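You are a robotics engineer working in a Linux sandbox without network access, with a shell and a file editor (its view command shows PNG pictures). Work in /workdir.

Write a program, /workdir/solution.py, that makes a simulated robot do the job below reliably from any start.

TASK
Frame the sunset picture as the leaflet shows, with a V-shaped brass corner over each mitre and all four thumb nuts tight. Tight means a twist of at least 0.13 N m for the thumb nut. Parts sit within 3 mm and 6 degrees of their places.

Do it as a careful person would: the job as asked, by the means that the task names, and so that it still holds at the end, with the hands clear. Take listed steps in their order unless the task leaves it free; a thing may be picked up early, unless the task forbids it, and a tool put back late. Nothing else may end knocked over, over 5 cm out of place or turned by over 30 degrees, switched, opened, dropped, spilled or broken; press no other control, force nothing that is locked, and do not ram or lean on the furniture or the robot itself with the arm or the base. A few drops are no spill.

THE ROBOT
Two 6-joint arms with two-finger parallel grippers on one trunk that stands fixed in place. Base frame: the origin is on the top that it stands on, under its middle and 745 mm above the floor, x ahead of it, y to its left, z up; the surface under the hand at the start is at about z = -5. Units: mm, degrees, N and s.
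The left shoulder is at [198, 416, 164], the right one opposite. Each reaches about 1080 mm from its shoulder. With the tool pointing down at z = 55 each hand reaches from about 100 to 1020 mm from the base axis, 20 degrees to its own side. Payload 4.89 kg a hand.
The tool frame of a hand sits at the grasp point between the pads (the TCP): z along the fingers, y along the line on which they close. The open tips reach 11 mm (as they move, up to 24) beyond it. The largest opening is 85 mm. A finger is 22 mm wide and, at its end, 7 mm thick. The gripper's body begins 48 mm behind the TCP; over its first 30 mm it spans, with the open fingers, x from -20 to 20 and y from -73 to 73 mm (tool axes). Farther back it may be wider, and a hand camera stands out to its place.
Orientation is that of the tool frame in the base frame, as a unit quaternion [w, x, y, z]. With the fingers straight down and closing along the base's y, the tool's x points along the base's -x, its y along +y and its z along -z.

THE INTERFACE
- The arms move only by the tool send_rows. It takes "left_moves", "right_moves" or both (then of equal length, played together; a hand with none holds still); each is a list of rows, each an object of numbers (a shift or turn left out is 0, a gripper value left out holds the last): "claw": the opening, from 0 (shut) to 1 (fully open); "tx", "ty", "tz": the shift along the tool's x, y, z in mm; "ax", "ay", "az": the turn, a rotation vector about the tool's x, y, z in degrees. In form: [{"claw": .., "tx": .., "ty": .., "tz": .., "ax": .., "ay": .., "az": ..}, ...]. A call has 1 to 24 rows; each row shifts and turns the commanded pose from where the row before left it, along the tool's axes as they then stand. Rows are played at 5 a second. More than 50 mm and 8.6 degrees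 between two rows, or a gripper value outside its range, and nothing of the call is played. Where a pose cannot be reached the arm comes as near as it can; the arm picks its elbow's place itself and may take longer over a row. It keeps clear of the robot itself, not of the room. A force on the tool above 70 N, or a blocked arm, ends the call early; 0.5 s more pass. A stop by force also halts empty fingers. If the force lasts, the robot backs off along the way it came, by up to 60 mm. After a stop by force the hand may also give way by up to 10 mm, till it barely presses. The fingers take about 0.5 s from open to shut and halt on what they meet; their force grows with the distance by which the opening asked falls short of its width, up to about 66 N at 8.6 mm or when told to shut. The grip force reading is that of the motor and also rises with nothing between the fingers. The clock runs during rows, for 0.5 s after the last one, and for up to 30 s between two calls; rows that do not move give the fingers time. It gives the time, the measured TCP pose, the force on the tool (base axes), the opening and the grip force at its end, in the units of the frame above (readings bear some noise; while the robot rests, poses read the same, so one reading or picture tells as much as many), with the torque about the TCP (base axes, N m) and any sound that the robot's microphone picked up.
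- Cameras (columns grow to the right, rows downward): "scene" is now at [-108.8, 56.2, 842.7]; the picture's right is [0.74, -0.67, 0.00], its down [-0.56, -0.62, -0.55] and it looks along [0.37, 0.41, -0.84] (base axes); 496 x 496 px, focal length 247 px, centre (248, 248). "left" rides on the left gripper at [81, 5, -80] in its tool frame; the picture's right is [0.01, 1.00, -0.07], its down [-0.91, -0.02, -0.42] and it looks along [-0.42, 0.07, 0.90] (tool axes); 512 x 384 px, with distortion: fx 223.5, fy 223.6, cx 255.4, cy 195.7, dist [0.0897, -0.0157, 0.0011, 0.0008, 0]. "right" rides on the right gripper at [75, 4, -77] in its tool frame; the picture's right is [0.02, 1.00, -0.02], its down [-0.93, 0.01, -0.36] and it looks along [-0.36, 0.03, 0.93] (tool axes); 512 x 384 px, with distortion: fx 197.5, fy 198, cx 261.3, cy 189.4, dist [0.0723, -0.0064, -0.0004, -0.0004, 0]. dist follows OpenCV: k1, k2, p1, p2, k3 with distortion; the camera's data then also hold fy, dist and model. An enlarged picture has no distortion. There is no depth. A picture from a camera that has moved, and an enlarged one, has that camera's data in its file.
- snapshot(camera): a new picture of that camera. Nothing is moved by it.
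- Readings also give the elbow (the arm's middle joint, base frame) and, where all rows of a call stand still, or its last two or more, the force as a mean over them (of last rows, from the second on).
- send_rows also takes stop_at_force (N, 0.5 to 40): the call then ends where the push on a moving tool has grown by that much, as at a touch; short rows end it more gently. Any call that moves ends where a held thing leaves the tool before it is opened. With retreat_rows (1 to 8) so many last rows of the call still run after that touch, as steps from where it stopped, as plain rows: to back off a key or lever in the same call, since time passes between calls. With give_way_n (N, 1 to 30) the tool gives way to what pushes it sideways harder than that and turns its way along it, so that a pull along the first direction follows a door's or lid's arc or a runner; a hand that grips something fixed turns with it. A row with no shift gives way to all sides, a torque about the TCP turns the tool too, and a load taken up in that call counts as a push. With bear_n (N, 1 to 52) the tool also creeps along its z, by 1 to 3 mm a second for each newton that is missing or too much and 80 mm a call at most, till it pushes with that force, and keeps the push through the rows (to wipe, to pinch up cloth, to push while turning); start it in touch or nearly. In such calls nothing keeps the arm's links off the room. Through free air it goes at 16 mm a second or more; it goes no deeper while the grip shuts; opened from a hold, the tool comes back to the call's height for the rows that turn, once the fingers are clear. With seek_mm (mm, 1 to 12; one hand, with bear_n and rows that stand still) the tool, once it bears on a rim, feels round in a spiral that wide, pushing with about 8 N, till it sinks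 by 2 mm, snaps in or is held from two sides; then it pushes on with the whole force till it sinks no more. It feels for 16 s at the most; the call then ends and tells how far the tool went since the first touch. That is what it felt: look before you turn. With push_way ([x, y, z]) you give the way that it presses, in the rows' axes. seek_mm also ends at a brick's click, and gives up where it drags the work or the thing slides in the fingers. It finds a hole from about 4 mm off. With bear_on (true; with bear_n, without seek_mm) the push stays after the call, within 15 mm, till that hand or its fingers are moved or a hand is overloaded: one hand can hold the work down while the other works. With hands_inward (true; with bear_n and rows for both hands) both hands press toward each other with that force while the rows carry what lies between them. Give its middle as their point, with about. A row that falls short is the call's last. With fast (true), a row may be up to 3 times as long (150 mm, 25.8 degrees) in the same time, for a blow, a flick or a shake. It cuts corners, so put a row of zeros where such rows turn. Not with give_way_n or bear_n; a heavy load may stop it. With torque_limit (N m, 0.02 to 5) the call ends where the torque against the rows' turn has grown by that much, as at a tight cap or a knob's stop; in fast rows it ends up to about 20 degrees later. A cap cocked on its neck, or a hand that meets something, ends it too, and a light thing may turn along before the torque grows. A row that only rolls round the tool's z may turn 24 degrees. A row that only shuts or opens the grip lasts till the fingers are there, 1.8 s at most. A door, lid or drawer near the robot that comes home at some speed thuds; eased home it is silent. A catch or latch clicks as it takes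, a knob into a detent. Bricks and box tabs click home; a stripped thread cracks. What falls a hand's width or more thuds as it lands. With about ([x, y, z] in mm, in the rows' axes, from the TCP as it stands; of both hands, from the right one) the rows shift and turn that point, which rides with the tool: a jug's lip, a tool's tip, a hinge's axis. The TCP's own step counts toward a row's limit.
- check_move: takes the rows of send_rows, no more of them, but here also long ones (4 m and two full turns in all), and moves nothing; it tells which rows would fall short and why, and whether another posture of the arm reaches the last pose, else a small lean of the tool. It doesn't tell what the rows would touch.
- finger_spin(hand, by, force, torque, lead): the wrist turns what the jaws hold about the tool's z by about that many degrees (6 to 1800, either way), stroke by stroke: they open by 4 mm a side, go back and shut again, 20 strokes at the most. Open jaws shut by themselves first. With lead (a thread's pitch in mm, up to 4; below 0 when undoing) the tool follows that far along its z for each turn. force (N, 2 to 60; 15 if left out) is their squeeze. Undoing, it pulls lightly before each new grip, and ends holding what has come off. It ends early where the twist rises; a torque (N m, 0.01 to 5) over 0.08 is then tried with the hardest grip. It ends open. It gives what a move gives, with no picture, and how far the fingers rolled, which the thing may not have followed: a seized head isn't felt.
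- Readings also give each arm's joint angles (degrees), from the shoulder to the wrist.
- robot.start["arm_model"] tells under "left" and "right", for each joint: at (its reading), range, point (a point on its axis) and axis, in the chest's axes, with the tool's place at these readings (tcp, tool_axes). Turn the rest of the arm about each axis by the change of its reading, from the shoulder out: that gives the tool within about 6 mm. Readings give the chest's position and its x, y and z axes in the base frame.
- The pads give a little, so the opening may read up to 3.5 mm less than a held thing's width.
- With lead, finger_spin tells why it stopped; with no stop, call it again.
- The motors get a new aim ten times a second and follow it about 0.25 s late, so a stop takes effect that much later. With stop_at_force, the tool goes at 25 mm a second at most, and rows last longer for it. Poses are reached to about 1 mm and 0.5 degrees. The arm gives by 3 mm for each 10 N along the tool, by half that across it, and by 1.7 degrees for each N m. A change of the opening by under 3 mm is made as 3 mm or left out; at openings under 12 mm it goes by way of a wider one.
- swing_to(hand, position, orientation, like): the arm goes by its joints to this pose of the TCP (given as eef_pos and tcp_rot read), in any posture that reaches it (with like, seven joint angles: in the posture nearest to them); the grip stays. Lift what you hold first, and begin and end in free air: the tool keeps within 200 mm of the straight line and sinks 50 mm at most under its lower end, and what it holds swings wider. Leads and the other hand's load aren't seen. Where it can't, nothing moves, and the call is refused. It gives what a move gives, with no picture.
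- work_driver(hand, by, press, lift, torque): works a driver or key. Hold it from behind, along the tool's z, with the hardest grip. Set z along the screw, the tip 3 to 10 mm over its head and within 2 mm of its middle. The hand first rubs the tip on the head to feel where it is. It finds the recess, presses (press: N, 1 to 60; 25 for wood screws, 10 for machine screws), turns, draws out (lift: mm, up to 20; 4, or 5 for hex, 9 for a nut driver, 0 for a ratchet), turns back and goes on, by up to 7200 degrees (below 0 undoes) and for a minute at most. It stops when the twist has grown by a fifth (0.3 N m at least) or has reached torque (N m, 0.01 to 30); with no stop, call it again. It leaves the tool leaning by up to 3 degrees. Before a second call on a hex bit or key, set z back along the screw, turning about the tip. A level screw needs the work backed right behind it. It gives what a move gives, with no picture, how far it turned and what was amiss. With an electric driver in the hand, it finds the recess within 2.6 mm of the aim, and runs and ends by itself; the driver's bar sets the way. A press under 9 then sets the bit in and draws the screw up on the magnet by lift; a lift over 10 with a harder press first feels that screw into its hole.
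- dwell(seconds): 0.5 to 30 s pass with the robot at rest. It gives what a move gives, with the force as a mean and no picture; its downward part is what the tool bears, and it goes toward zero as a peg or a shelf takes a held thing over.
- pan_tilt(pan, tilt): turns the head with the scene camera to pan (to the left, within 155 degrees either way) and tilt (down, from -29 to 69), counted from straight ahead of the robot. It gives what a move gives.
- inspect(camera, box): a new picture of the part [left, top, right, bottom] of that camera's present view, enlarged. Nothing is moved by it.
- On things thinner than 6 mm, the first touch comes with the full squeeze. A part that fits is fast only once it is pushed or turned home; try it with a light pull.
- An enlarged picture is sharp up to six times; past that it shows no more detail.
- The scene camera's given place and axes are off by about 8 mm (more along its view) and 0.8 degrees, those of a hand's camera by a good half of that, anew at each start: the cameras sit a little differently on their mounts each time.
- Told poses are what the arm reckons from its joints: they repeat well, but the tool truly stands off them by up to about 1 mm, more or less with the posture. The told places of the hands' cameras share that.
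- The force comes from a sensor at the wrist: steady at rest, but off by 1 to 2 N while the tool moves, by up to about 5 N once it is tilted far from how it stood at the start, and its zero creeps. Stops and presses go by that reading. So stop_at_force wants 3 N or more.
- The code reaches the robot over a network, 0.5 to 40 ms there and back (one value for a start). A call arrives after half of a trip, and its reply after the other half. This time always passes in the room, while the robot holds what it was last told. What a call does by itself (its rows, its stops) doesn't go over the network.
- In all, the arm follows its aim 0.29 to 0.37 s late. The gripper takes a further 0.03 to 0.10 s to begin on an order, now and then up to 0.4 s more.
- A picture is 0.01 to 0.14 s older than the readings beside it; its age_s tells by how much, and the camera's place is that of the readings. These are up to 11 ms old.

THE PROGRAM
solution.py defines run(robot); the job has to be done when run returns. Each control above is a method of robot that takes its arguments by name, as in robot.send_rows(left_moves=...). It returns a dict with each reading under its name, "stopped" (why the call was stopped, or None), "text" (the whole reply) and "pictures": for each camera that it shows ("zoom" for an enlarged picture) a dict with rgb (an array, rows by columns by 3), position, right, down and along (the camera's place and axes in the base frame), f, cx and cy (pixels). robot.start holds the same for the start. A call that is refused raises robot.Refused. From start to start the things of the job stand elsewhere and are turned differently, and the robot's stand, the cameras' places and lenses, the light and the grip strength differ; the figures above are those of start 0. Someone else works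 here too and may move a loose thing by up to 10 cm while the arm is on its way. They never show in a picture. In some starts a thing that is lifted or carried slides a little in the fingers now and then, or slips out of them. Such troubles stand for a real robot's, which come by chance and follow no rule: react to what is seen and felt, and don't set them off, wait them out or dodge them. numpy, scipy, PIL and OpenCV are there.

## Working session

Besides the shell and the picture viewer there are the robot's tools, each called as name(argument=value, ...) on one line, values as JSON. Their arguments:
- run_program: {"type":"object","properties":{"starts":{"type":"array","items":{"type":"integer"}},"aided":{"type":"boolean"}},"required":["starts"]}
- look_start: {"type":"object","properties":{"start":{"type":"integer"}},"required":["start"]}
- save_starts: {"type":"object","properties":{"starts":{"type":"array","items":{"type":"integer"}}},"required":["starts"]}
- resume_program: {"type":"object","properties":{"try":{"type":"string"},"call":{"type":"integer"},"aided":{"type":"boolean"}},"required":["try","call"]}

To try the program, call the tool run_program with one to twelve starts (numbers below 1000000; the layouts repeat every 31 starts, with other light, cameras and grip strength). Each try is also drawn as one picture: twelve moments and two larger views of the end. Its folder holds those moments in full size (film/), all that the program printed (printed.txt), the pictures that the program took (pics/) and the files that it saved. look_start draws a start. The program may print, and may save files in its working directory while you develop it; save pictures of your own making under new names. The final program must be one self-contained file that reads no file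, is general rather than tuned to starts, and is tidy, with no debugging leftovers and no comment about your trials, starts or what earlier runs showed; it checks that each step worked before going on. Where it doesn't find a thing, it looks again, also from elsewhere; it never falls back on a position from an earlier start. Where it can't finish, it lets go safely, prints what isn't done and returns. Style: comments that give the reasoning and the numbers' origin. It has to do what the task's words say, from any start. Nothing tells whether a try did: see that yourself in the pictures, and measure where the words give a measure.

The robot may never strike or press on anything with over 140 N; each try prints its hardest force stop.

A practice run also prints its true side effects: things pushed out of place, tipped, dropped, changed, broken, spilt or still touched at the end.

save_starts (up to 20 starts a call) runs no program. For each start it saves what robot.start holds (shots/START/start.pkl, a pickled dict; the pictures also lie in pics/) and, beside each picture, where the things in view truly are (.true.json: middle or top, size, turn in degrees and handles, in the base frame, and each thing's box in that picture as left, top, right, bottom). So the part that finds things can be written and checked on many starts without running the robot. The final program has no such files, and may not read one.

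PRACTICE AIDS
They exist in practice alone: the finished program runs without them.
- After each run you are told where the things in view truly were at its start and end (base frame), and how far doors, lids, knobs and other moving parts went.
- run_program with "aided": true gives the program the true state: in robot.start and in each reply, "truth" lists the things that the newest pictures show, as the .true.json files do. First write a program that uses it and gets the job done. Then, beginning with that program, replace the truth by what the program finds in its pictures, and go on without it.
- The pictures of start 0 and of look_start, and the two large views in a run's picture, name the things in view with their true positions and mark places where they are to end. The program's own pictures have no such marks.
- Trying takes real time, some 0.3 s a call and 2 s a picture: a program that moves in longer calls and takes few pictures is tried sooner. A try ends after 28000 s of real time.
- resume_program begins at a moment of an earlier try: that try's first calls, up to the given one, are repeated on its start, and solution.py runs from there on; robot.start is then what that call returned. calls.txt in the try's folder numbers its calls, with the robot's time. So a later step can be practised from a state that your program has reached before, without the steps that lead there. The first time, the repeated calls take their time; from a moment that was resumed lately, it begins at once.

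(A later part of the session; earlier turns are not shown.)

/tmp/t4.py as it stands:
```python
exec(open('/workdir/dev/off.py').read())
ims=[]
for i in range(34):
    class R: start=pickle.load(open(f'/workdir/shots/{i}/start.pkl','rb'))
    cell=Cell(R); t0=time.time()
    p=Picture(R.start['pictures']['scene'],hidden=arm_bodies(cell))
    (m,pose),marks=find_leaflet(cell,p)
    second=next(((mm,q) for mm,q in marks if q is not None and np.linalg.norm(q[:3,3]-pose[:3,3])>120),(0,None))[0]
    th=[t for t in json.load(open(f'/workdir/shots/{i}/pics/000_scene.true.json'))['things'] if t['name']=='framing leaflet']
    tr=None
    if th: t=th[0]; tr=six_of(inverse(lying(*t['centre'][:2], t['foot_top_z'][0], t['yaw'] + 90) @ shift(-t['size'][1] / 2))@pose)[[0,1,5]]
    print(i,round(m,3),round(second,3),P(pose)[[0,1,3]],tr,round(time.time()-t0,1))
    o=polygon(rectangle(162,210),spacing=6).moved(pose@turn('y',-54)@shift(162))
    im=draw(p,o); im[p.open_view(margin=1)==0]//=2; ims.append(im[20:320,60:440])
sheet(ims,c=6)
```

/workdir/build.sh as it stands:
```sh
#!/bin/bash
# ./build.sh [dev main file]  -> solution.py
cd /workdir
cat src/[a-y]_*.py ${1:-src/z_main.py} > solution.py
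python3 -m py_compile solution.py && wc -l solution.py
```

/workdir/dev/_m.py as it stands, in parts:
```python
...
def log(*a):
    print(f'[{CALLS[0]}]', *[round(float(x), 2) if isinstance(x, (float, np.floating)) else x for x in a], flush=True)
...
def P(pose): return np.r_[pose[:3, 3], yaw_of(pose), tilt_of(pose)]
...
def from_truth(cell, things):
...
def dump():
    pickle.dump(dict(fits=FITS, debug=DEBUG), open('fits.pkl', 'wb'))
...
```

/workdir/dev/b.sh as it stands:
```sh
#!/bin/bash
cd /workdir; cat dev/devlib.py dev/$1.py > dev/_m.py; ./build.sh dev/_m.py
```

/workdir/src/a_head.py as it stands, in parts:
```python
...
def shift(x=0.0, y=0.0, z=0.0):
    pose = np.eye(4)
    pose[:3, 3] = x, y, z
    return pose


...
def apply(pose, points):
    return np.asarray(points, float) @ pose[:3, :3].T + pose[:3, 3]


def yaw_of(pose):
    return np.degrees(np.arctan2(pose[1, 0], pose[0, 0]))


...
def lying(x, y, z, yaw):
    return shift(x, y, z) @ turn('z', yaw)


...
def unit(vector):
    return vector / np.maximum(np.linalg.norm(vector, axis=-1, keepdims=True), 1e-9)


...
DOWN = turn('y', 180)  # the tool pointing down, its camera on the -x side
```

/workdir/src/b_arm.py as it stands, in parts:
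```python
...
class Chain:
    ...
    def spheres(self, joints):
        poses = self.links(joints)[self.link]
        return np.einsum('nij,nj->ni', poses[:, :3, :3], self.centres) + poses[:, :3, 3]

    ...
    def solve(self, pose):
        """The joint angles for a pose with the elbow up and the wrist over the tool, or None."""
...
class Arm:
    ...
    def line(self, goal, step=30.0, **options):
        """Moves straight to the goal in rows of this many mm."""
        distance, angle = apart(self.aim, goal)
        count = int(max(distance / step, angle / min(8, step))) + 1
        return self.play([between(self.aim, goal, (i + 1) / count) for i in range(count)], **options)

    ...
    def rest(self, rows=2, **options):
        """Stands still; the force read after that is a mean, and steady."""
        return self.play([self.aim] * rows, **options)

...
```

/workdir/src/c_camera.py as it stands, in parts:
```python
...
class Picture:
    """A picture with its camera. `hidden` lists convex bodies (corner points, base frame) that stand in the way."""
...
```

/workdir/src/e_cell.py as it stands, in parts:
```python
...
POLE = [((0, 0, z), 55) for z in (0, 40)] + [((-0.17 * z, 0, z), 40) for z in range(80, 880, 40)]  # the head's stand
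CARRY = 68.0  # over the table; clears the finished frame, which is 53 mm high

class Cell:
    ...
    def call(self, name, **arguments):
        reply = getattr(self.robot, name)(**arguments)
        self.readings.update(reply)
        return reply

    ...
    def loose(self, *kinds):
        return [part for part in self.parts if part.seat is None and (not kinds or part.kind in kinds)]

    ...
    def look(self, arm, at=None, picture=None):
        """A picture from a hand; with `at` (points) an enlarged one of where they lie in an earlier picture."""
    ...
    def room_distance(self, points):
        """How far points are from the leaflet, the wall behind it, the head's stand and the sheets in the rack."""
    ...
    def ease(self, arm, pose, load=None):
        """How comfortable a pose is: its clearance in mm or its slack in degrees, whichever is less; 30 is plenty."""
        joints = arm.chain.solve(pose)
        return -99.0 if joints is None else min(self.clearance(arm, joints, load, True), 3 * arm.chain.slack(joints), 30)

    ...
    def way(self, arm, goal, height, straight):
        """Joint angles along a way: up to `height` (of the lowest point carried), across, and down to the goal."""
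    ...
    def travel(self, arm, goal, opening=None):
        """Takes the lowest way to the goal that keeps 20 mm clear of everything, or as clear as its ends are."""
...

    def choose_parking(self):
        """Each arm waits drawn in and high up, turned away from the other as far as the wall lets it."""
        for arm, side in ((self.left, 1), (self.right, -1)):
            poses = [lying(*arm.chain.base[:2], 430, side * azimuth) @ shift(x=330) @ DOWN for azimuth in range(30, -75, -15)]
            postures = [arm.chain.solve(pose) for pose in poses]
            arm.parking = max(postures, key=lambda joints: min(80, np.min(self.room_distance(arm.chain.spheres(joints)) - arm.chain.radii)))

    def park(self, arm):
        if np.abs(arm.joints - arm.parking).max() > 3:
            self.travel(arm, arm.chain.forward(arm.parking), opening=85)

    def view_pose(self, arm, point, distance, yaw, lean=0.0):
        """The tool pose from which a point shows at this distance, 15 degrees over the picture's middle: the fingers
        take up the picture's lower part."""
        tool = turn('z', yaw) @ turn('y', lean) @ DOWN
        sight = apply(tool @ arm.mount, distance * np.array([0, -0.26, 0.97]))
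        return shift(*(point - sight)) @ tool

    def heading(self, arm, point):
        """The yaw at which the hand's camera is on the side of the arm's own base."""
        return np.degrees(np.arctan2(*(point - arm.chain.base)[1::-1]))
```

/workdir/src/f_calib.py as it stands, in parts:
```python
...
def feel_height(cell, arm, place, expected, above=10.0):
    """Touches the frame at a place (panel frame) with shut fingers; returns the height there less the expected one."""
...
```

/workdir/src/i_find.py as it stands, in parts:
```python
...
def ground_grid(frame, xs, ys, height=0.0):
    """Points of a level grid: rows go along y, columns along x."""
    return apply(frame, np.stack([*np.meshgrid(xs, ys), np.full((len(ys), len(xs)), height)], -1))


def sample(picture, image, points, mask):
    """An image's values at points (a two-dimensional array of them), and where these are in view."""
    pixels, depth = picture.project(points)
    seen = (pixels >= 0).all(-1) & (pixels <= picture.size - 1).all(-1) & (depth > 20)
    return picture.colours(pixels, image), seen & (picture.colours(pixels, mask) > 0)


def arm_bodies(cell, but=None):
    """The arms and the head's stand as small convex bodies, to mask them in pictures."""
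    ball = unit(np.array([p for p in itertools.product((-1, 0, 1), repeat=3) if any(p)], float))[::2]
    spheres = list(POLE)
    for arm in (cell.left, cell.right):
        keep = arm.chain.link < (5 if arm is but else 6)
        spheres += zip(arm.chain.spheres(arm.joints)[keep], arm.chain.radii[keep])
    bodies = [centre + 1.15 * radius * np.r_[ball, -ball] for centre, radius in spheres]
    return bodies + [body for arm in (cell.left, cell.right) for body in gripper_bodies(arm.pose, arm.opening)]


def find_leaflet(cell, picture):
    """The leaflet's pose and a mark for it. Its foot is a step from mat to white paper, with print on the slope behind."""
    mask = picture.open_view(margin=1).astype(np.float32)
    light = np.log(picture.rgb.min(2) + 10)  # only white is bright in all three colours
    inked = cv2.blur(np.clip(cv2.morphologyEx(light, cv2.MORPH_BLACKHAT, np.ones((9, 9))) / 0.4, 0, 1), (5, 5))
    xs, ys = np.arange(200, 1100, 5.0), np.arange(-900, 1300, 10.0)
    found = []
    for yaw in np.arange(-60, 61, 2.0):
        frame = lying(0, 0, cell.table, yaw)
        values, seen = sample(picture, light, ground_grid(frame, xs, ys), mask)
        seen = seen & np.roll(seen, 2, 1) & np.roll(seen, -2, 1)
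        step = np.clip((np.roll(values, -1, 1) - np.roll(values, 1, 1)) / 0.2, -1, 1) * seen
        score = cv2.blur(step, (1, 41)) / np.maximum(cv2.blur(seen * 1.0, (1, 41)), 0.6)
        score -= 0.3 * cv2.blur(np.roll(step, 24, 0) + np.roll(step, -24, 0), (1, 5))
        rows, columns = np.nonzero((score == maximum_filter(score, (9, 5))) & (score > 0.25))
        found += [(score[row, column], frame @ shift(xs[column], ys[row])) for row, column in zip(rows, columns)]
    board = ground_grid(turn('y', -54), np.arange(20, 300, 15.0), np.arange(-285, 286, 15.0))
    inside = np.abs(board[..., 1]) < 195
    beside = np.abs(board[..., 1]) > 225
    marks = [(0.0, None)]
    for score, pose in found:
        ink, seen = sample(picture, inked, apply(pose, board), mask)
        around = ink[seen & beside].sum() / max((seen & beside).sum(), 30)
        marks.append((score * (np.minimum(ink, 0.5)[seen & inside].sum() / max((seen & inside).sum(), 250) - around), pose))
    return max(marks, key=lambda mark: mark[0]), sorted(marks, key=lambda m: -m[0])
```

View /workdir/dev/m.png

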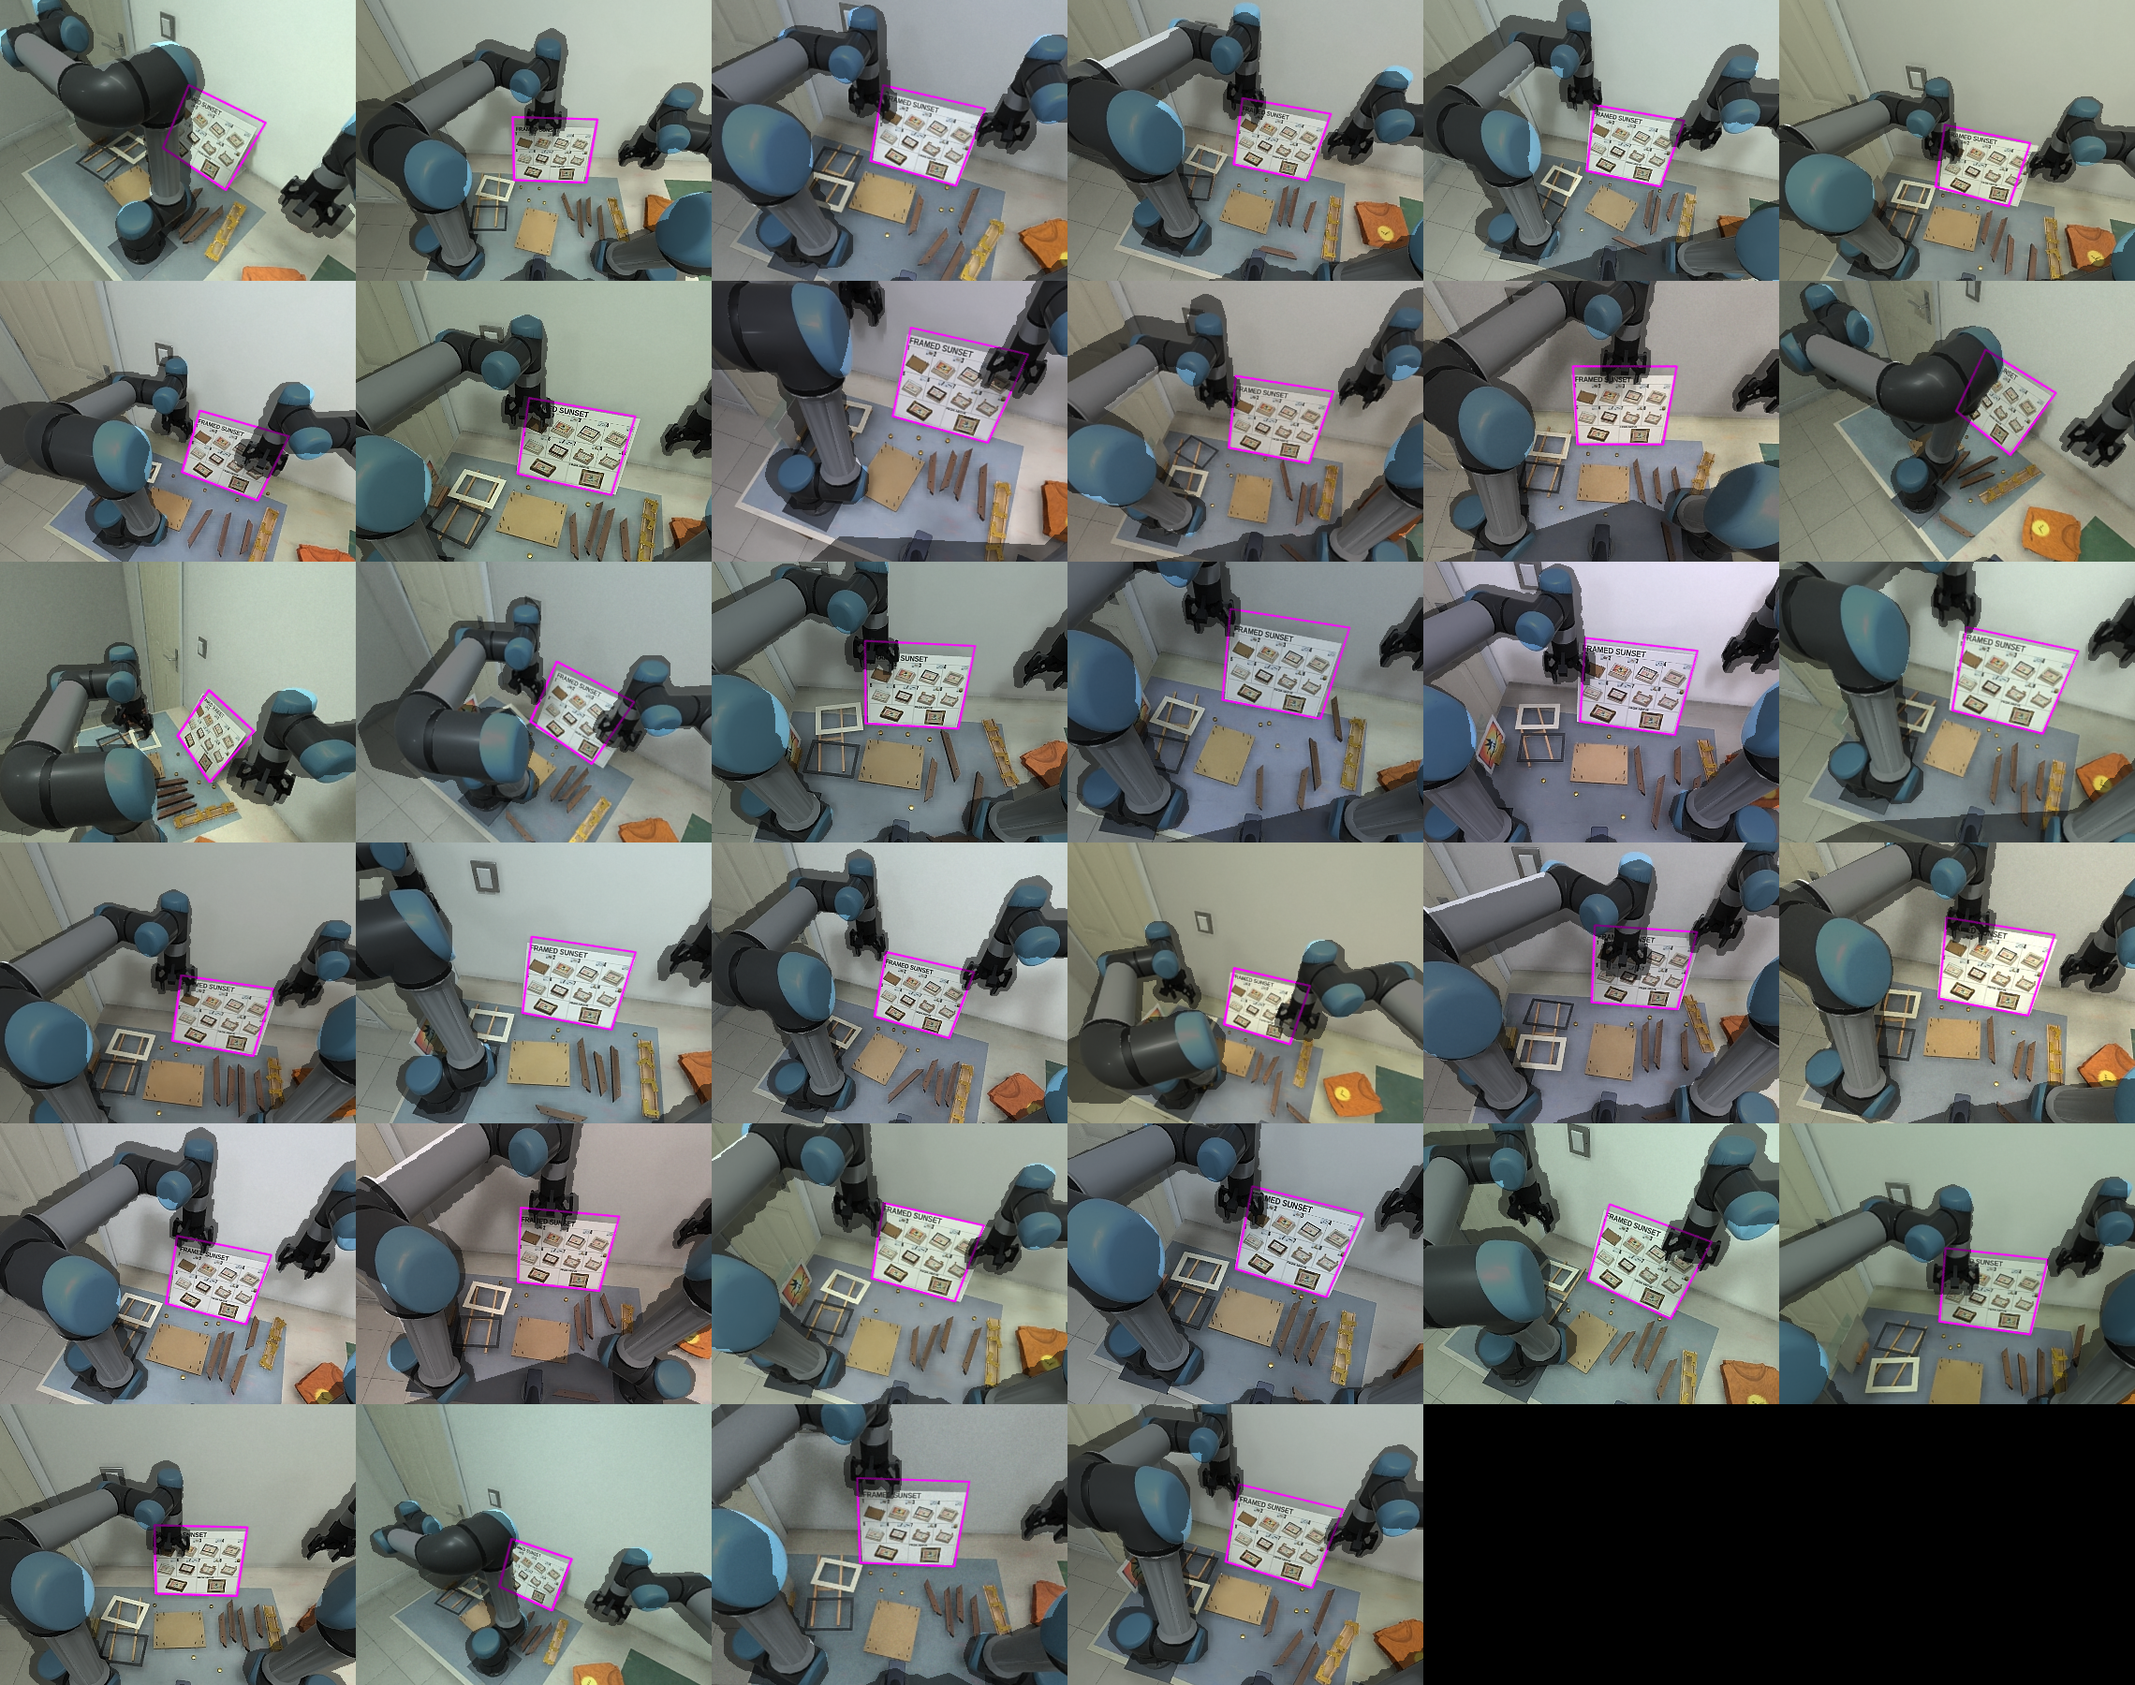

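```bash
cd /workdir; python3 - <<'E'
p='src/i_find.py'; t=open(p).read()
t=t.replace('''    inked = cv2.blur(np.clip(cv2.morphologyEx(light, cv2.MORPH_BLACKHAT, np.ones((9, 9))) / 0.4, 0, 1), (5, 5))
''','''    paper = cv2.morphologyEx(light, cv2.MORPH_CLOSE, np.ones((15, 15)))
    layers = np.dstack([cv2.blur(np.clip((paper - light) / 0.4, 0, 1), (5, 5)), paper])
''')
t=t.replace('''        ink, seen = sample(picture, inked, apply(pose, board), mask)
        around = ink[seen & beside].sum() / max((seen & beside).sum(), 30)
        marks.append((score * (np.minimum(ink, 0.5)[seen & inside].sum() / max((seen & inside).sum(), 250) - around), pose))
''','''        values, seen = sample(picture, layers, apply(pose, board), mask)
        ink, white = values[seen & inside].T
        if len(ink) > 100:
            mat = np.median(sample(picture, light, ground_grid(pose, [-15], np.arange(-180, 181, 20)), mask)[0])
            even = np.mean((white > mat + 0.15) & (np.abs(white - np.median(white)) < 0.15))
            around = values[seen & beside, 0].sum() / max((seen & beside).sum(), 30)
            marks.append((score * even ** 2 * (np.minimum(ink, 0.5).sum() / max(len(ink), 250) - around), pose))
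''')
t=t.replace("    spheres = list(POLE)\n","    spheres = POLE[:14]\n")
open(p,'w').write(t)
E
python3 /tmp/t4.py
```

```text
0 0.149 0.05 [513.19 617.3    4.  ] None 2.4
1 0.225 0.119 [528.4   -4.79   6.  ] None 2.5
2 0.133 0.042 [544.21 111.08  -2.  ] [ 0.61 19.61  2.  ] 2.6
3 0.114 0.051 [552.92  69.34   2.  ] [25.79 -2.35  0.  ] 3.3
4 0.154 0.052 [478.42 -40.23  -6.  ] [-12.97 -26.02   0.  ] 2.6
5 0.108 0.062 [507.15  84.83  -4.  ] [ 4.15 41.83 -4.  ] 2.7
6 0.1 0.061 [526.72 137.08   4.  ] [  7.38 -23.47   1.  ] 2.5
7 0.237 0.108 [555.17 -37.63  -8.  ] None 3.0
8 0.214 0.063 [555.15  88.94   4.  ] None 2.4
9 0.178 0.066 [480.  20.   0.] None 2.5
10 0.201 0.06 [491.8  -42.86   2.  ] [-5.17  3.33 -1.  ] 2.8
11 0.099 0.06 [581.03 410.53   2.  ] None 1.9
12 0.122 0.053 [778.43 419.73 -38.  ] None 2.3
13 0.049 0.036 [560.03 365.37 -14.  ] None 2.0
14 0.171 0.063 [532.2  -12.91   4.  ] [ -0.47 -13.52   0.  ] 2.8
15 0.158 0.052 [551.45   1.54  -4.  ] None 2.3
16 0.219 0.087 [541.86 -96.35  -8.  ] [ 5.64  4.3  -1.  ] 3.0
17 0.167 0.066 [508.99  37.79   2.  ] [ 7.84 -0.5  -1.  ] 2.4
18 0.189 0.05 [532.86 -96.23  -6.  ] [ 6.42  6.77 -1.  ] 2.7
19 0.265 0.062 [562.23  59.36   4.  ] None 2.5
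20 0.26 0.077 [557.03  81.34  -4.  ] None 2.6
21 0.194 0.057 [571.97 240.11   2.  ] None 2.3
22 0.127 0.045 [554.94 -51.41   4.  ] None 2.3
23 0.136 0.054 [520.13 -16.32  -4.  ] [ 2.49 13.01  0.  ] 2.9
24 0.218 0.058 [523.13 116.78   4.  ] [-15.71  12.34  -1.  ] 2.8
25 0.213 0.083 [527.93 -68.47  -2.  ] [5.76 3.46 0.  ] 2.6
26 0.119 0.047 [547.16  11.86  -4.  ] None 2.7
27 0.183 0.077 [549.95  51.76  -4.  ] None 2.7
28 0.242 0.081 [520.8  148.97  -8.  ] None 2.3
29 0.099 0.043 [ 535.52 -105.56   -8.  ] [-1.17 -8.46 -1.  ] 2.1
30 0.183 0.048 [536.5  -34.11   6.  ] [-11.03 -13.73   0.  ] 2.7
31 0.096 0.074 [524.19 501.72  14.  ] None 1.8
32 0.158 0.048 [541.47  -2.23   4.  ] None 2.4
33 0.147 0.043 [532.79  93.06  -4.  ] None 2.5
```

```bash
cd /workdir; python3 - <<'E'
p='src/i_find.py'; t=open(p).read()
t=t.replace('''    paper = cv2.morphologyEx(light, cv2.MORPH_CLOSE, np.ones((15, 15)))
''','''    paper = cv2.morphologyEx(light, cv2.MORPH_CLOSE, np.ones((9, 9)))
''')
t=t.replace('''        if len(ink) > 100:
            mat = np.median(sample(picture, light, ground_grid(pose, [-15], np.arange(-180, 181, 20)), mask)[0])
            even = np.mean((white > mat + 0.15) & (np.abs(white - np.median(white)) < 0.15))
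            around = values[seen & beside, 0].sum() / max((seen & beside).sum(), 30)
            marks.append((score * even ** 2 * (np.minimum(ink, 0.5).sum() / max(len(ink), 250) - around), pose))
''','''        if len(ink) > 100:
            printed = np.sum(np.minimum(ink, 0.5) * (white > np.percentile(white, 85) - 0.2)) / max(len(ink), 250)
            around = values[seen & beside, 0].sum() / max((seen & beside).sum(), 30)
            marks.append((score * (printed - around), pose))
''')
open(p,'w').write(t)
t=open('/tmp/t4.py').read()
t=t.replace("(0,None))[0]","(0,None))").replace("round(second,3)","round(second[0],3),P(second[1])[[0,1,3]]")
open('/tmp/t4.py','w').write(t)
E
python3 /tmp/t4.py
```

```text
0 0.179 0.097 [158.15 791.78  14.  ] [513.19 617.3    4.  ] None 1.4
1 0.269 0.09 [252.42 851.05   6.  ] [528.4   -4.79   6.  ] None 1.8
2 0.157 0.074 [635.3   29.85  56.  ] [544.21 111.08  -2.  ] [ 0.61 19.61  2.  ] 1.6
3 0.148 0.069 [660.95   8.04  54.  ] [552.92  69.34   2.  ] [25.79 -2.35  0.  ] 1.7
4 0.217 0.077 [643.45 -65.5   60.  ] [478.42 -40.23  -6.  ] [-12.97 -26.02   0.  ] 1.8
5 0.156 0.063 [646.81  51.36 -24.  ] [507.15  84.83  -4.  ] [ 4.15 41.83 -4.  ] 1.9
6 0.174 0.074 [690.33 155.69  60.  ] [526.72 137.08   4.  ] [  7.38 -23.47   1.  ] 1.6
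7 0.265 0.11 [711.19 -48.04  52.  ] [555.17 -37.63  -8.  ] None 2.0
8 0.227 0.076 [730.04  71.75 -22.  ] [553.8   88.37   6.  ] None 1.5
9 0.163 0.074 [ 473.28 -136.05   50.  ] [480.  20.   0.] None 1.6
10 0.17 0.066 [-200.32  549.88   40.  ] [491.8  -42.86   2.  ] [-5.17  3.33 -1.  ] 1.8
11 0.152 0.065 [727.95 395.72  52.  ] [567.58 473.26  -6.  ] None 1.4
12 0.257 0.075 [883.75 326.66  56.  ] [778.43 419.73 -38.  ] None 1.9
13 0.086 0.052 [695.67 374.89 -10.  ] [528.08 336.64  -6.  ] None 1.4
14 0.188 0.088 [672.38   4.85 -16.  ] [532.2  -12.91   4.  ] [ -0.47 -13.52   0.  ] 1.8
15 0.173 0.073 [670.76  20.    -6.  ] [551.45   1.54  -4.  ] None 1.6
16 0.249 0.102 [674.48 -82.95  50.  ] [541.86 -96.35  -8.  ] [ 5.64  4.3  -1.  ] 1.9
17 0.14 0.058 [647.98  27.42  28.  ] [508.99  37.79   2.  ] [ 7.84 -0.5  -1.  ] 1.7
18 0.212 0.134 [ 645.6  -141.79   60.  ] [532.86 -96.23  -6.  ] [ 6.42  6.77 -1.  ] 2.0
19 0.256 0.09 [684.83  98.01   4.  ] [562.23  59.36   4.  ] None 1.8
20 0.28 0.114 [681.49 104.36  54.  ] [557.03  81.34  -4.  ] None 1.7
21 0.191 0.13 [659.66 341.4  -16.  ] [569.62 240.32   4.  ] None 1.6
22 0.163 0.07 [ 656.94 -247.84  -10.  ] [554.94 -51.41   4.  ] None 1.7
23 0.16 0.089 [-200.32  549.88   40.  ] [520.13 -16.32  -4.  ] [ 2.49 13.01  0.  ] 1.9
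24 0.246 0.068 [624.31  49.32  56.  ] [523.13 116.78   4.  ] [-15.71  12.34  -1.  ] 1.8
25 0.228 0.1 [ 470.36 -199.16   44.  ] [527.93 -68.47  -2.  ] [5.76 3.46 0.  ] 1.8
26 0.153 0.087 [675.  70.   0.] [547.49  43.01  -6.  ] None 1.9
27 0.234 0.094 [831.47  -8.02  -4.  ] [549.95  51.76  -4.  ] None 1.8
28 0.228 0.085 [615.51  66.1   60.  ] [520.8  148.97  -8.  ] None 1.6
29 0.146 0.071 [ 660.39 -103.47   48.  ] [ 535.52 -105.56   -8.  ] [-1.17 -8.46 -1.  ] 1.5
30 0.215 0.089 [661.07 -71.29   6.  ] [536.5  -34.11   6.  ] [-11.03 -13.73   0.  ] 1.8
31 0.142 0.08 [150.47 869.4    8.  ] [516.45 587.2    6.  ] None 1.4
32 0.136 0.04 [ 559.52 -136.16   56.  ] [541.47  -2.23   4.  ] None 1.8
33 0.186 0.06 [653.63  -7.87  60.  ] [533.52  91.44  -2.  ] None 1.8
```

```bash
cd /workdir; python3 - <<'E'
p='src/e_cell.py'; t=open(p).read()
a=t.index('    def choose_parking'); b=t.index('    def park(')
t=t[:a]+'''    def draw_in(self, arm):
        """Straight back toward its base and up: the one move that is safe before the room is known."""
        away = unit((arm.aim[:3, 3] - arm.chain.base)[:2])
        goal = lying(*(arm.chain.base[:2] + PARKED[0] * away), PARKED[1], yaw_of(arm.aim @ DOWN)) @ DOWN
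        arm.line(goal, 45, opening=85)
        arm.parking = arm.joints

    def choose_parking(self, arm):
        """An arm waits drawn in, and swung outward as far as the wall lets it: 120 degrees take even its shoulder,
        which sticks out sideways, out of the other arm's way."""
        side, azimuth = (1 if arm is self.left else -1), self.heading(arm, arm.pose[:3, 3])
        for swing in np.arange(side * azimuth, 125, 5):
            joints = arm.chain.solve(lying(*arm.chain.base[:2], PARKED[1], side * swing) @ shift(x=PARKED[0]) @ DOWN)
            if np.min(self.room_distance(arm.chain.spheres(joints)) - arm.chain.radii) < 110:
                break
            arm.parking = joints

'''+t[b:]
t=t.replace("CARRY = 68.0","PARKED = (330.0, 430.0)  # a waiting hand's distance from its base, and its height\nCARRY = 68.0")
t=t.replace('''15 degrees over the picture's middle''','''10 degrees over the picture's middle''').replace("[0, -0.26, 0.97]","[0, -0.174, 0.985]")
open(p,'w').write(t)
p='src/i_find.py'; t=open(p).read()
t=t.replace("    return max(marks, key=lambda mark: mark[0]), sorted(marks, key=lambda m: -m[0])\n","    return max(marks, key=lambda mark: mark[0])\n")
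t+='''

def view(cell, arm, point, distance, yaws, leans):
    """A picture of a point, from the first of these directions that the arm reaches with room to spare; or None."""
    for lean, yaw in itertools.product(leans, yaws):
        pose = cell.view_pose(arm, point, distance, yaw, lean)
        if cell.ease(arm, pose) > 20:
            cell.travel(arm, pose, opening=85)
            arm.rest(1)
            picture = cell.look(arm)
            picture.hidden += arm_bodies(cell, arm)
            return picture
    return None
'''
open(p,'w').write(t)
E
cat > dev/m1.py <<'E'
DATA=[]
_call2=Cell.call
def call2(self,name,**kw):
    r=_call2(self,name,**kw)
    if name in ('snapshot','inspect'):
        for k,d in r['pictures'].items():
            DATA.append(dict(tag=TAG[0],camera=k,data=dict(d,rgb=np.asarray(d['rgb'],np.uint8)),readings={k:v for k,v in self.readings.items() if k not in ('pictures','truth','text','arm_model')},truth=r.get('truth')))
    return r
Cell.call=call2
TAG=['']
def known(start):
    things=[]
    for tr in [start.get('truth')]+[d['truth'] for d in DATA]:
        for t in tr or []:
            if not any(u['name']==t['name'] and np.linalg.norm(np.subtract(u['centre'],t['centre']))<8 for u in things): things.append(t)
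    return things
def run(robot):
  try:
    cell=Cell(robot); arm=cell.left; extra={}
    m,cell.leaflet=find_leaflet(cell,Picture(robot.start['pictures']['scene'],hidden=arm_bodies(cell))); log('leaflet',m,P(cell.leaflet))
    extra['leaflet']=cell.leaflet
    for a in (cell.left,cell.right): cell.draw_in(a)
    TAG[0]='in'; cell.call('snapshot',camera='scene')
    for a in (cell.left,cell.right): cell.choose_parking(a); log(a.name,a.parking)
    cell.park(cell.right)
    yaw=yaw_of(cell.leaflet)
    for y in (-350,-100,150,400,650):
        TAG[0]=f'survey{y}'
        p=view(cell,arm,apply(cell.leaflet,[-230,y,0]),430,(yaw-90,yaw+90),(10,-10,-25,-40)); log(y,p is not None,P(arm.pose))
    TAG[0]='back'
    p=view(cell,arm,apply(cell.leaflet,[-230,620,0]),430,(yaw-90,yaw-60,yaw-120,yaw-30),(-20,-5)); log('back',p is not None,P(arm.pose))
    lf=cell.leaflet; from_truth(cell,known(robot.start)); cell.leaflet=lf
    log(sorted(p.kind for p in cell.parts))
    pic=cell.loose('picture')[0]; c=pic.pose[:3,3]; n=np.degrees(np.arctan2(*pic.pose[1::-1,2]))
    TAG[0]='rack_top'; view(cell,arm,c+[0,0,75],200,(n,n+180),(12,))
    TAG[0]='rack_end'; view(cell,arm,c+[0,0,75],190,(n+90,n-90),(0,))
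    for k,y in enumerate((n,n+180)):
        TAG[0]=f'rack{k}'; view(cell,arm,c,290,(y,y+25,y-25),(-25,-15))
    centre=cell.panel.pose[:3,3]; h=cell.heading(arm,centre)
    for k,(yaw,lean,dist,aside) in enumerate([(0,8,400,0),(0,12,170,0),(0,-15,220,0),(0,35,220,0),(90,35,220,0),(90,10,170,0),(90,-15,220,0),(-90,10,170,0),(170,10,200,0)]):
        TAG[0]=f'cal{k}'
        p=view(cell,arm,centre,dist,[h+yaw+m for m in (0,-20,20,180)],(lean,lean/2)); log(k,p is not None)
    cell.table=cell.panel.pose[2,3]-13*cell.scale
    extra['touch']=[(cell.panel.pose[2,3]+feel_height(cell,arm,pl,0.0)) for pl in ((0,0),(40,20))]; log(extra['touch'],cell.panel.pose[2,3])
  except Exception: traceback.print_exc(file=__import__('sys').stdout)
  pickle.dump(dict(start=robot.start,data=DATA,things=known(robot.start),**extra),open('data.pkl','wb'))
E
dev/b.sh m1
```

```text
1490 solution.py
```

run_program(starts=[0,1,12,6], aided=true)

```text
start 0: the program ran to its end; ended at 100 s after 69 calls; force stops 0; side effects: none; picture: runs/024_start0/film.png
truly, at the start (base frame, mm): frame back panel middle [211.0, 660.0, 21.0], turned 88.0 degrees; sunset picture middle [259.0, 1066.0, 80.0], turned -178.0 degrees; black spacer middle [193.0, 929.0, 4.0], turned -80.0 degrees; cream window mount middle [367.0, 912.0, 9.0], turned -83.0 degrees; clear pane middle [257.0, 1113.0, 80.0], turned -178.0 degrees; long frame rail middle [309.0, 315.0, 7.0], turned -177.0 degrees; short frame rail middle [282.0, 366.0, 7.0], turned 6.0 degrees; long frame rail middle [316.0, 440.0, 7.0], turned 14.0 degrees; short frame rail middle [269.0, 488.0, 7.0], turned -174.0 degrees; brass corner middle [245.0, 212.0, 10.0], turned -75.0 degrees; brass corner middle [318.0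, 231.0, 10.0], turned -74.0 degrees; brass corner middle [393.0, 258.0, 10.0], turned 91.0 degrees; brass corner middle [471.0, 276.0, 10.0], turned 104.0 degrees; thumb nut middle [436.0, 702.0, 2.0], turned 47.0 degrees; thumb nut middle [356.0, 710.0, 2.0], turned -148.0 degrees; thumb nut middle [340.0, 595.0, 2.0], turned -86.0 degrees
truly, at the end (base frame, mm): frame back panel middle [211.0, 660.0, 21.0], turned 88.0 degrees; sunset picture middle [259.0, 1066.0, 80.0], turned -178.0 degrees; black spacer middle [193.0, 929.0, 4.0], turned -80.0 degrees; clear pane middle [257.0, 1113.0, 80.0], turned -178.0 degrees; long frame rail middle [309.0, 315.0, 7.0], turned -177.0 degrees; short frame rail middle [282.0, 366.0, 7.0], turned 6.0 degrees; long frame rail middle [316.0, 440.0, 7.0], turned 14.0 degrees; short frame rail middle [269.0, 488.0, 7.0], turned -174.0 degrees; brass corner middle [245.0, 212.0, 10.0], turned -75.0 degrees; brass corner middle [318.0, 231.0, 10.0], turned -74.0 degrees; brass corner middle [393.0, 258.0, 10.0], turned 91.0 degrees; brass corner middle [471.0, 276.0, 10.0], turned 104.0 degrees; thumb nut middle [340.0, 595.0, 2.0], turned -86.0 degrees; framing leaflet middle [596.0, 603.0, 124.0], turned -87.0 degrees
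truly, parts that move: light switch rocker turns from -7 (shut) to 7 (open) degrees: 7 at the start, 7 to 7 on the way, 7 at the end
[0] leaflet 0.18 [513.19 617.3   -5.     4.     0.  ]
[3] left [-147.49  -23.84   96.09   72.25   90.01  -23.95]
[3] right [-147.33  -23.83   96.09   72.25   89.99  -23.98]
[8] -350 True [276.   221.3  330.5   93.81   9.82]
[11] -100 True [321.5  532.3  330.   -85.92   9.82]
[14] 150 True [305.1  780.9  329.2  -85.92   9.98]
[17] 400 True [ 287.3  1030.8   328.9   -85.94    9.99]
[20] 650 True [ 278.1  1164.    319.2   -85.94    9.99]
[20] back False [ 278.1  1164.    319.2   -85.94    9.99]
[20] ['corner', 'corner', 'corner', 'corner', 'long rail', 'long rail', 'mount', 'nut', 'nut', 'nut', 'nut', 'pane', 'picture', 'short rail', 'short rail', 'spacer']
[35] 0 True
[38] 1 True
[41] 2 True
[44] 3 True
[47] 4 True
[50] 5 True
[53] 6 True
[57] 7 True
[61] 8 True
[69] [np.float64(9.360448719716807), np.float64(9.360448719716807)] 9.18

start 1: the program ran to its end; ended at 23 s after 16 calls; force stops 0; side effects: none; picture: runs/024_start1/film.png
truly, at the start (base frame, mm): frame back panel middle [220.0, 27.0, 18.0], turned -7.0 degrees; sunset picture middle [283.0, 461.0, 72.0], turned -175.0 degrees; black spacer middle [255.0, 288.0, 3.0], turned -83.0 degrees; cream window mount middle [444.0, 295.0, 7.0], turned -96.0 degrees; long frame rail middle [299.0, -293.0, 5.0], turned 3.0 degrees; short frame rail middle [366.0, -231.0, 5.0], turned 1.0 degrees; long frame rail middle [324.0, -187.0, 5.0], turned 5.0 degrees; short frame rail middle [378.0, -116.0, 5.0], turned 21.0 degrees; brass corner middle [212.0, -410.0, 9.0], turned 116.0 degrees; brass corner middle [287.0, -401.0, 9.0], turned -66.0 degrees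; brass corner middle [361.0, -384.0, 9.0], turned 108.0 degrees; brass corner middle [434.0, -363.0, 9.0], turned 89.0 degrees; thumb nut middle [477.0, 47.0, 1.0], turned -77.0 degrees; thumb nut middle [388.0, 8.0, 1.0], turned 107.0 degrees; thumb nut middle [392.0, 95.0, 1.0], turned 150.0 degrees; thumb nut middle [472.0, 153.0, 1.0], turned 52.0 degrees
truly, at the end (base frame, mm): frame back panel middle [220.0, 27.0, 18.0], turned -7.0 degrees; sunset picture middle [283.0, 461.0, 72.0], turned -175.0 degrees; black spacer middle [255.0, 288.0, 3.0], turned -83.0 degrees; cream window mount middle [444.0, 295.0, 7.0], turned -96.0 degrees; clear pane middle [279.0, 503.0, 72.0], turned -175.0 degrees; long frame rail middle [299.0, -293.0, 5.0], turned 3.0 degrees; short frame rail middle [366.0, -231.0, 5.0], turned 1.0 degrees; long frame rail middle [324.0, -187.0, 5.0], turned 5.0 degrees; short frame rail middle [378.0, -116.0, 5.0], turned 21.0 degrees; brass corner middle [212.0, -410.0, 9.0], turned 116.0 degrees; brass corner middle [287.0, -401.0, 9.0], turned -66.0 degrees; brass corner middle [361.0, -384.0, 9.0], turned 108.0 degrees; brass corner middle [434.0, -363.0, 9.0], turned 89.0 degrees; thumb nut middle [477.0, 47.0, 1.0], turned -77.0 degrees; thumb nut middle [388.0, 8.0, 1.0], turned 107.0 degrees; thumb nut middle [392.0, 95.0, 1.0], turned 150.0 degrees
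[0] leaflet 0.27 [528.4   -4.79  -5.     6.     0.  ]
[3] left [-147.58  -23.84   96.1    72.26   90.    -23.96]
[3] right [-146.2   -23.84   96.11   72.27   90.    -23.96]
[7] -350 True [ 298.   -207.6   284.9    96.26   24.94]
[10] -100 True [ 292.6  -155.5   332.6    96.11    9.82]
[13] 150 True [265.7   92.5  331.5   96.19  10.08]
[16] 400 True [240.6  341.   332.4   96.19  10.08]
Traceback (most recent call last):
  File "solution.py", line 1473, in run
    p=view(cell,arm,apply(cell.leaflet,[-230,y,0]),430,(yaw-90,yaw+90),(10,-10,-25,-40)); log(y,p is not None,P(arm.pose))
  File "solution.py", line 1334, in view
    cell.travel(arm, pose, opening=85)
    ~~~~~~~~~~~^^^^^^^^^^^^^^^^^^^^^^^
  File "solution.py", line 784, in travel
    raise Trouble(f'the {arm.name} arm finds no clear way to {goal[:3, 3].round()}')
<run_path>.Trouble: the left arm finds no clear way to [214. 590. 332.]

start 12: the program ran to its end; ended at 79 s after 57 calls; force stops 0; side effects: none; picture: runs/024_start12/film.png
truly, at the start (base frame, mm): frame back panel middle [546.0, 645.0, 18.0], turned -48.0 degrees; sunset picture middle [877.0, 918.0, 77.0], turned -38.0 degrees; black spacer middle [630.0, 898.0, 7.0], turned -121.0 degrees; cream window mount middle [772.0, 769.0, 5.0], turned -130.0 degrees; clear pane middle [893.0, 965.0, 77.0], turned -38.0 degrees; long frame rail middle [510.0, 469.0, 5.0], turned -48.0 degrees; short frame rail middle [475.0, 426.0, 5.0], turned -43.0 degrees; long frame rail middle [428.0, 389.0, 5.0], turned -39.0 degrees; short frame rail middle [408.0, 339.0, 5.0], turned -38.0 degrees; brass corner middle [368.0, 289.0, 7.0], turned -127.0 degrees; brass corner middle [422.0, 246.0, 7.0], turned 60.0 degrees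; brass corner middle [474.0, 194.0, 7.0], turned -132.0 degrees; brass corner middle [529.0, 136.0, 7.0], turned -140.0 degrees; thumb nut middle [605.0, 450.0, 0.0], turned 9.0 degrees; thumb nut middle [609.0, 322.0, 0.0], turned -27.0 degrees; thumb nut middle [745.0, 518.0, 0.0], turned 60.0 degrees
truly, at the end (base frame, mm): frame back panel middle [546.0, 645.0, 18.0], turned -48.0 degrees; black spacer middle [630.0, 898.0, 7.0], turned -121.0 degrees; cream window mount middle [772.0, 769.0, 5.0], turned -130.0 degrees; long frame rail middle [510.0, 469.0, 5.0], turned -48.0 degrees; short frame rail middle [475.0, 426.0, 5.0], turned -43.0 degrees; long frame rail middle [428.0, 389.0, 5.0], turned -39.0 degrees; short frame rail middle [408.0, 339.0, 5.0], turned -38.0 degrees; brass corner middle [368.0, 289.0, 7.0], turned -127.0 degrees; brass corner middle [422.0, 246.0, 7.0], turned 60.0 degrees; brass corner middle [474.0, 194.0, 7.0], turned -132.0 degrees; brass corner middle [529.0, 136.0, 7.0], turned -140.0 degrees; thumb nut middle [605.0, 450.0, 0.0], turned 9.0 degrees; thumb nut middle [609.0, 322.0, 0.0], turned -27.0 degrees; thumb nut middle [745.0, 518.0, 0.0], turned 60.0 degrees; thumb nut middle [617.0, 243.0, 0.0], turned -168.0 degrees; mount rest middle [720.0, 865.0, -1.0], turned -111.0 degrees
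[0] leaflet 0.26 [778.43 419.73  -5.   -38.     0.  ]
[3] left [-145.47  -23.86   96.13   72.29   89.99  -23.96]
[3] right [ 30.6 -24.   96.3  72.3  89.8  30.6]
[6] -350 True [384.2  301.9  323.9   52.15   9.85]
[9] -100 True [538.1  499.   323.6   52.15   9.85]
[12] 150 True [692.7  695.   323.    52.15   9.85]
[15] 400 True [ 771.8   773.    299.5  -128.31   10.22]
[18] 650 True [ 842.3   863.1   195.6  -127.98   39.9 ]
[18] back False [ 842.3   863.1   195.6  -127.98   39.9 ]
[18] ['corner', 'corner', 'corner', 'corner', 'long rail', 'long rail', 'mount', 'nut', 'nut', 'nut', 'nut', 'pane', 'picture', 'short rail', 'short rail', 'spacer']
[24] 0 True
[27] 1 True
[30] 2 True
[33] 3 True
[36] 4 True
[39] 5 True
[42] 6 True
[45] 7 True
[49] 8 True
[57] [np.float64(7.160448719716806), np.float64(6.860448719716809)] 6.37

start 6: the program ran to its end; ended at 88 s after 62 calls; force stops 0; side effects: none; picture: runs/024_start6/film.png
truly, at the start (base frame, mm): frame back panel middle [264.0, 324.0, 20.0], turned -82.0 degrees; cream window mount middle [399.0, 559.0, 10.0], turned -76.0 degrees; long frame rail middle [258.0, 133.0, 7.0], turned -2.0 degrees; short frame rail middle [320.0, -72.0, 7.0], turned -172.0 degrees; long frame rail middle [288.0, 25.0, 7.0], turned 11.0 degrees; short frame rail middle [119.0, -31.0, 7.0], turned 117.0 degrees; brass corner middle [231.0, -138.0, 11.0], turned -89.0 degrees; brass corner middle [318.0, -137.0, 11.0], turned -83.0 degrees; brass corner middle [401.0, -134.0, 11.0], turned -84.0 degrees; brass corner middle [484.0, -135.0, 11.0], turned 80.0 degrees; thumb nut middle [453.0, 389.0, 4.0], turned -114.0 degrees; thumb nut middle [455.0, 201.0, 4.0], turned -111.0 degrees; thumb nut middle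 [483.0, 35.0, 4.0], turned -179.0 degrees; thumb nut middle [595.0, -86.0, 4.0], turned -91.0 degrees; framing leaflet middle [611.0, 165.0, 125.0], turned -87.0 degrees; light switch rocker middle [695.0, 572.0, 450.0], turned to 7.0 degrees (shut -7.0, open 7.0)
truly, at the end (base frame, mm): frame back panel middle [264.0, 324.0, 20.0], turned -82.0 degrees; sunset picture middle [283.0, 695.0, 73.0], turned 3.0 degrees; black spacer middle [227.0, 564.0, 11.0], turned -88.0 degrees; cream window mount middle [399.0, 559.0, 10.0], turned -76.0 degrees; clear pane middle [281.0, 737.0, 73.0], turned 3.0 degrees; long frame rail middle [258.0, 133.0, 7.0], turned -2.0 degrees; short frame rail middle [320.0, -72.0, 7.0], turned -172.0 degrees; long frame rail middle [288.0, 25.0, 7.0], turned 11.0 degrees; short frame rail middle [119.0, -31.0, 7.0], turned 117.0 degrees; brass corner middle [231.0, -138.0, 11.0], turned -89.0 degrees; brass corner middle [318.0, -137.0, 11.0], turned -83.0 degrees; brass corner middle [401.0, -134.0, 11.0], turned -84.0 degrees; brass corner middle [484.0, -135.0, 11.0], turned 80.0 degrees; thumb nut middle [453.0, 389.0, 4.0], turned -114.0 degrees; thumb nut middle [455.0, 201.0, 4.0], turned -111.0 degrees; mount rest middle [265.0, 576.0, 3.0], turned -95.0 degrees
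truly, parts that move: light switch rocker turns from -7 (shut) to 7 (open) degrees: 7 at the start, 7 to 7 on the way, 7 at the end
[0] leaflet 0.17 [526.72 137.08  -5.     4.     0.  ]
[3] left [-146.33  -23.84   96.11   72.28   90.    -23.96]
[3] right [-147.29  -23.84   96.11   72.27   90.    -23.94]
[7] -350 True [ 344.6  -214.4   328.2    93.9    10.15]
[10] -100 True [327.5   33.8  328.6   93.89  10.07]
[13] 150 True [310.1  283.2  329.5   93.91  10.07]
[16] 400 True [292.1  533.   328.5   93.91  10.07]
[19] 650 True [274.5  782.   329.5   93.91  10.23]
[22] back True [174.9  899.1  278.   124.02  20.08]
[22] ['corner', 'corner', 'corner', 'corner', 'long rail', 'long rail', 'mount', 'nut', 'nut', 'nut', 'nut', 'pane', 'picture', 'short rail', 'short rail', 'spacer']
[37] 0 True
[40] 1 True
[43] 2 True
[46] 3 True
[49] 4 True
[52] 5 True
[55] 6 True
[58] 7 True
[61] 8 True
[62]    TEXT left hand out of reach, approached as far as the arm can: row 4 (row 4: the arm would meet the robot's body; short by 9.0 mm and 0.0 degrees)
Traceback (most recent call last):
  File "solution.py", line 1488, in run
    extra['touch']=[(cell.panel.pose[2,3]+feel_height(cell,arm,pl,0.0)) for pl in ((0,0),(40,20))]; log(extra['touch'],cell.panel.pose[2,3])
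                                          ~~~~~~~~~~~^^^^^^^^^^^^^^^^^
  File "solution.py", line 894, in feel_height
    cell.travel(arm, shift(z=above) @ tool, opening=0)
    ~~~~~~~~~~~^^^^^^^^^^^^^^^^^^^^^^^^^^^^^^^^^^^^^^^
  File "solution.py", line 792, in travel
    raise Trouble(f'the {arm.name} arm stopped {distance:.0f} mm short of {goal[:3, 3].round()}: {stopped}')
<run_path>.Trouble: the left arm stopped 8 mm short of [264. 324.  44.]: None
```

```bash
cd /workdir; nproc; free -m; df -h . | tail -1; du -sh runs
```

```text
2
               total        used        free      shared  buff/cache   available
Mem:            3984         309        3604          13         289        3674
Swap:              0           0           0
/dev/vda        252G  1.9G   80G   3% /
364M	runs
```

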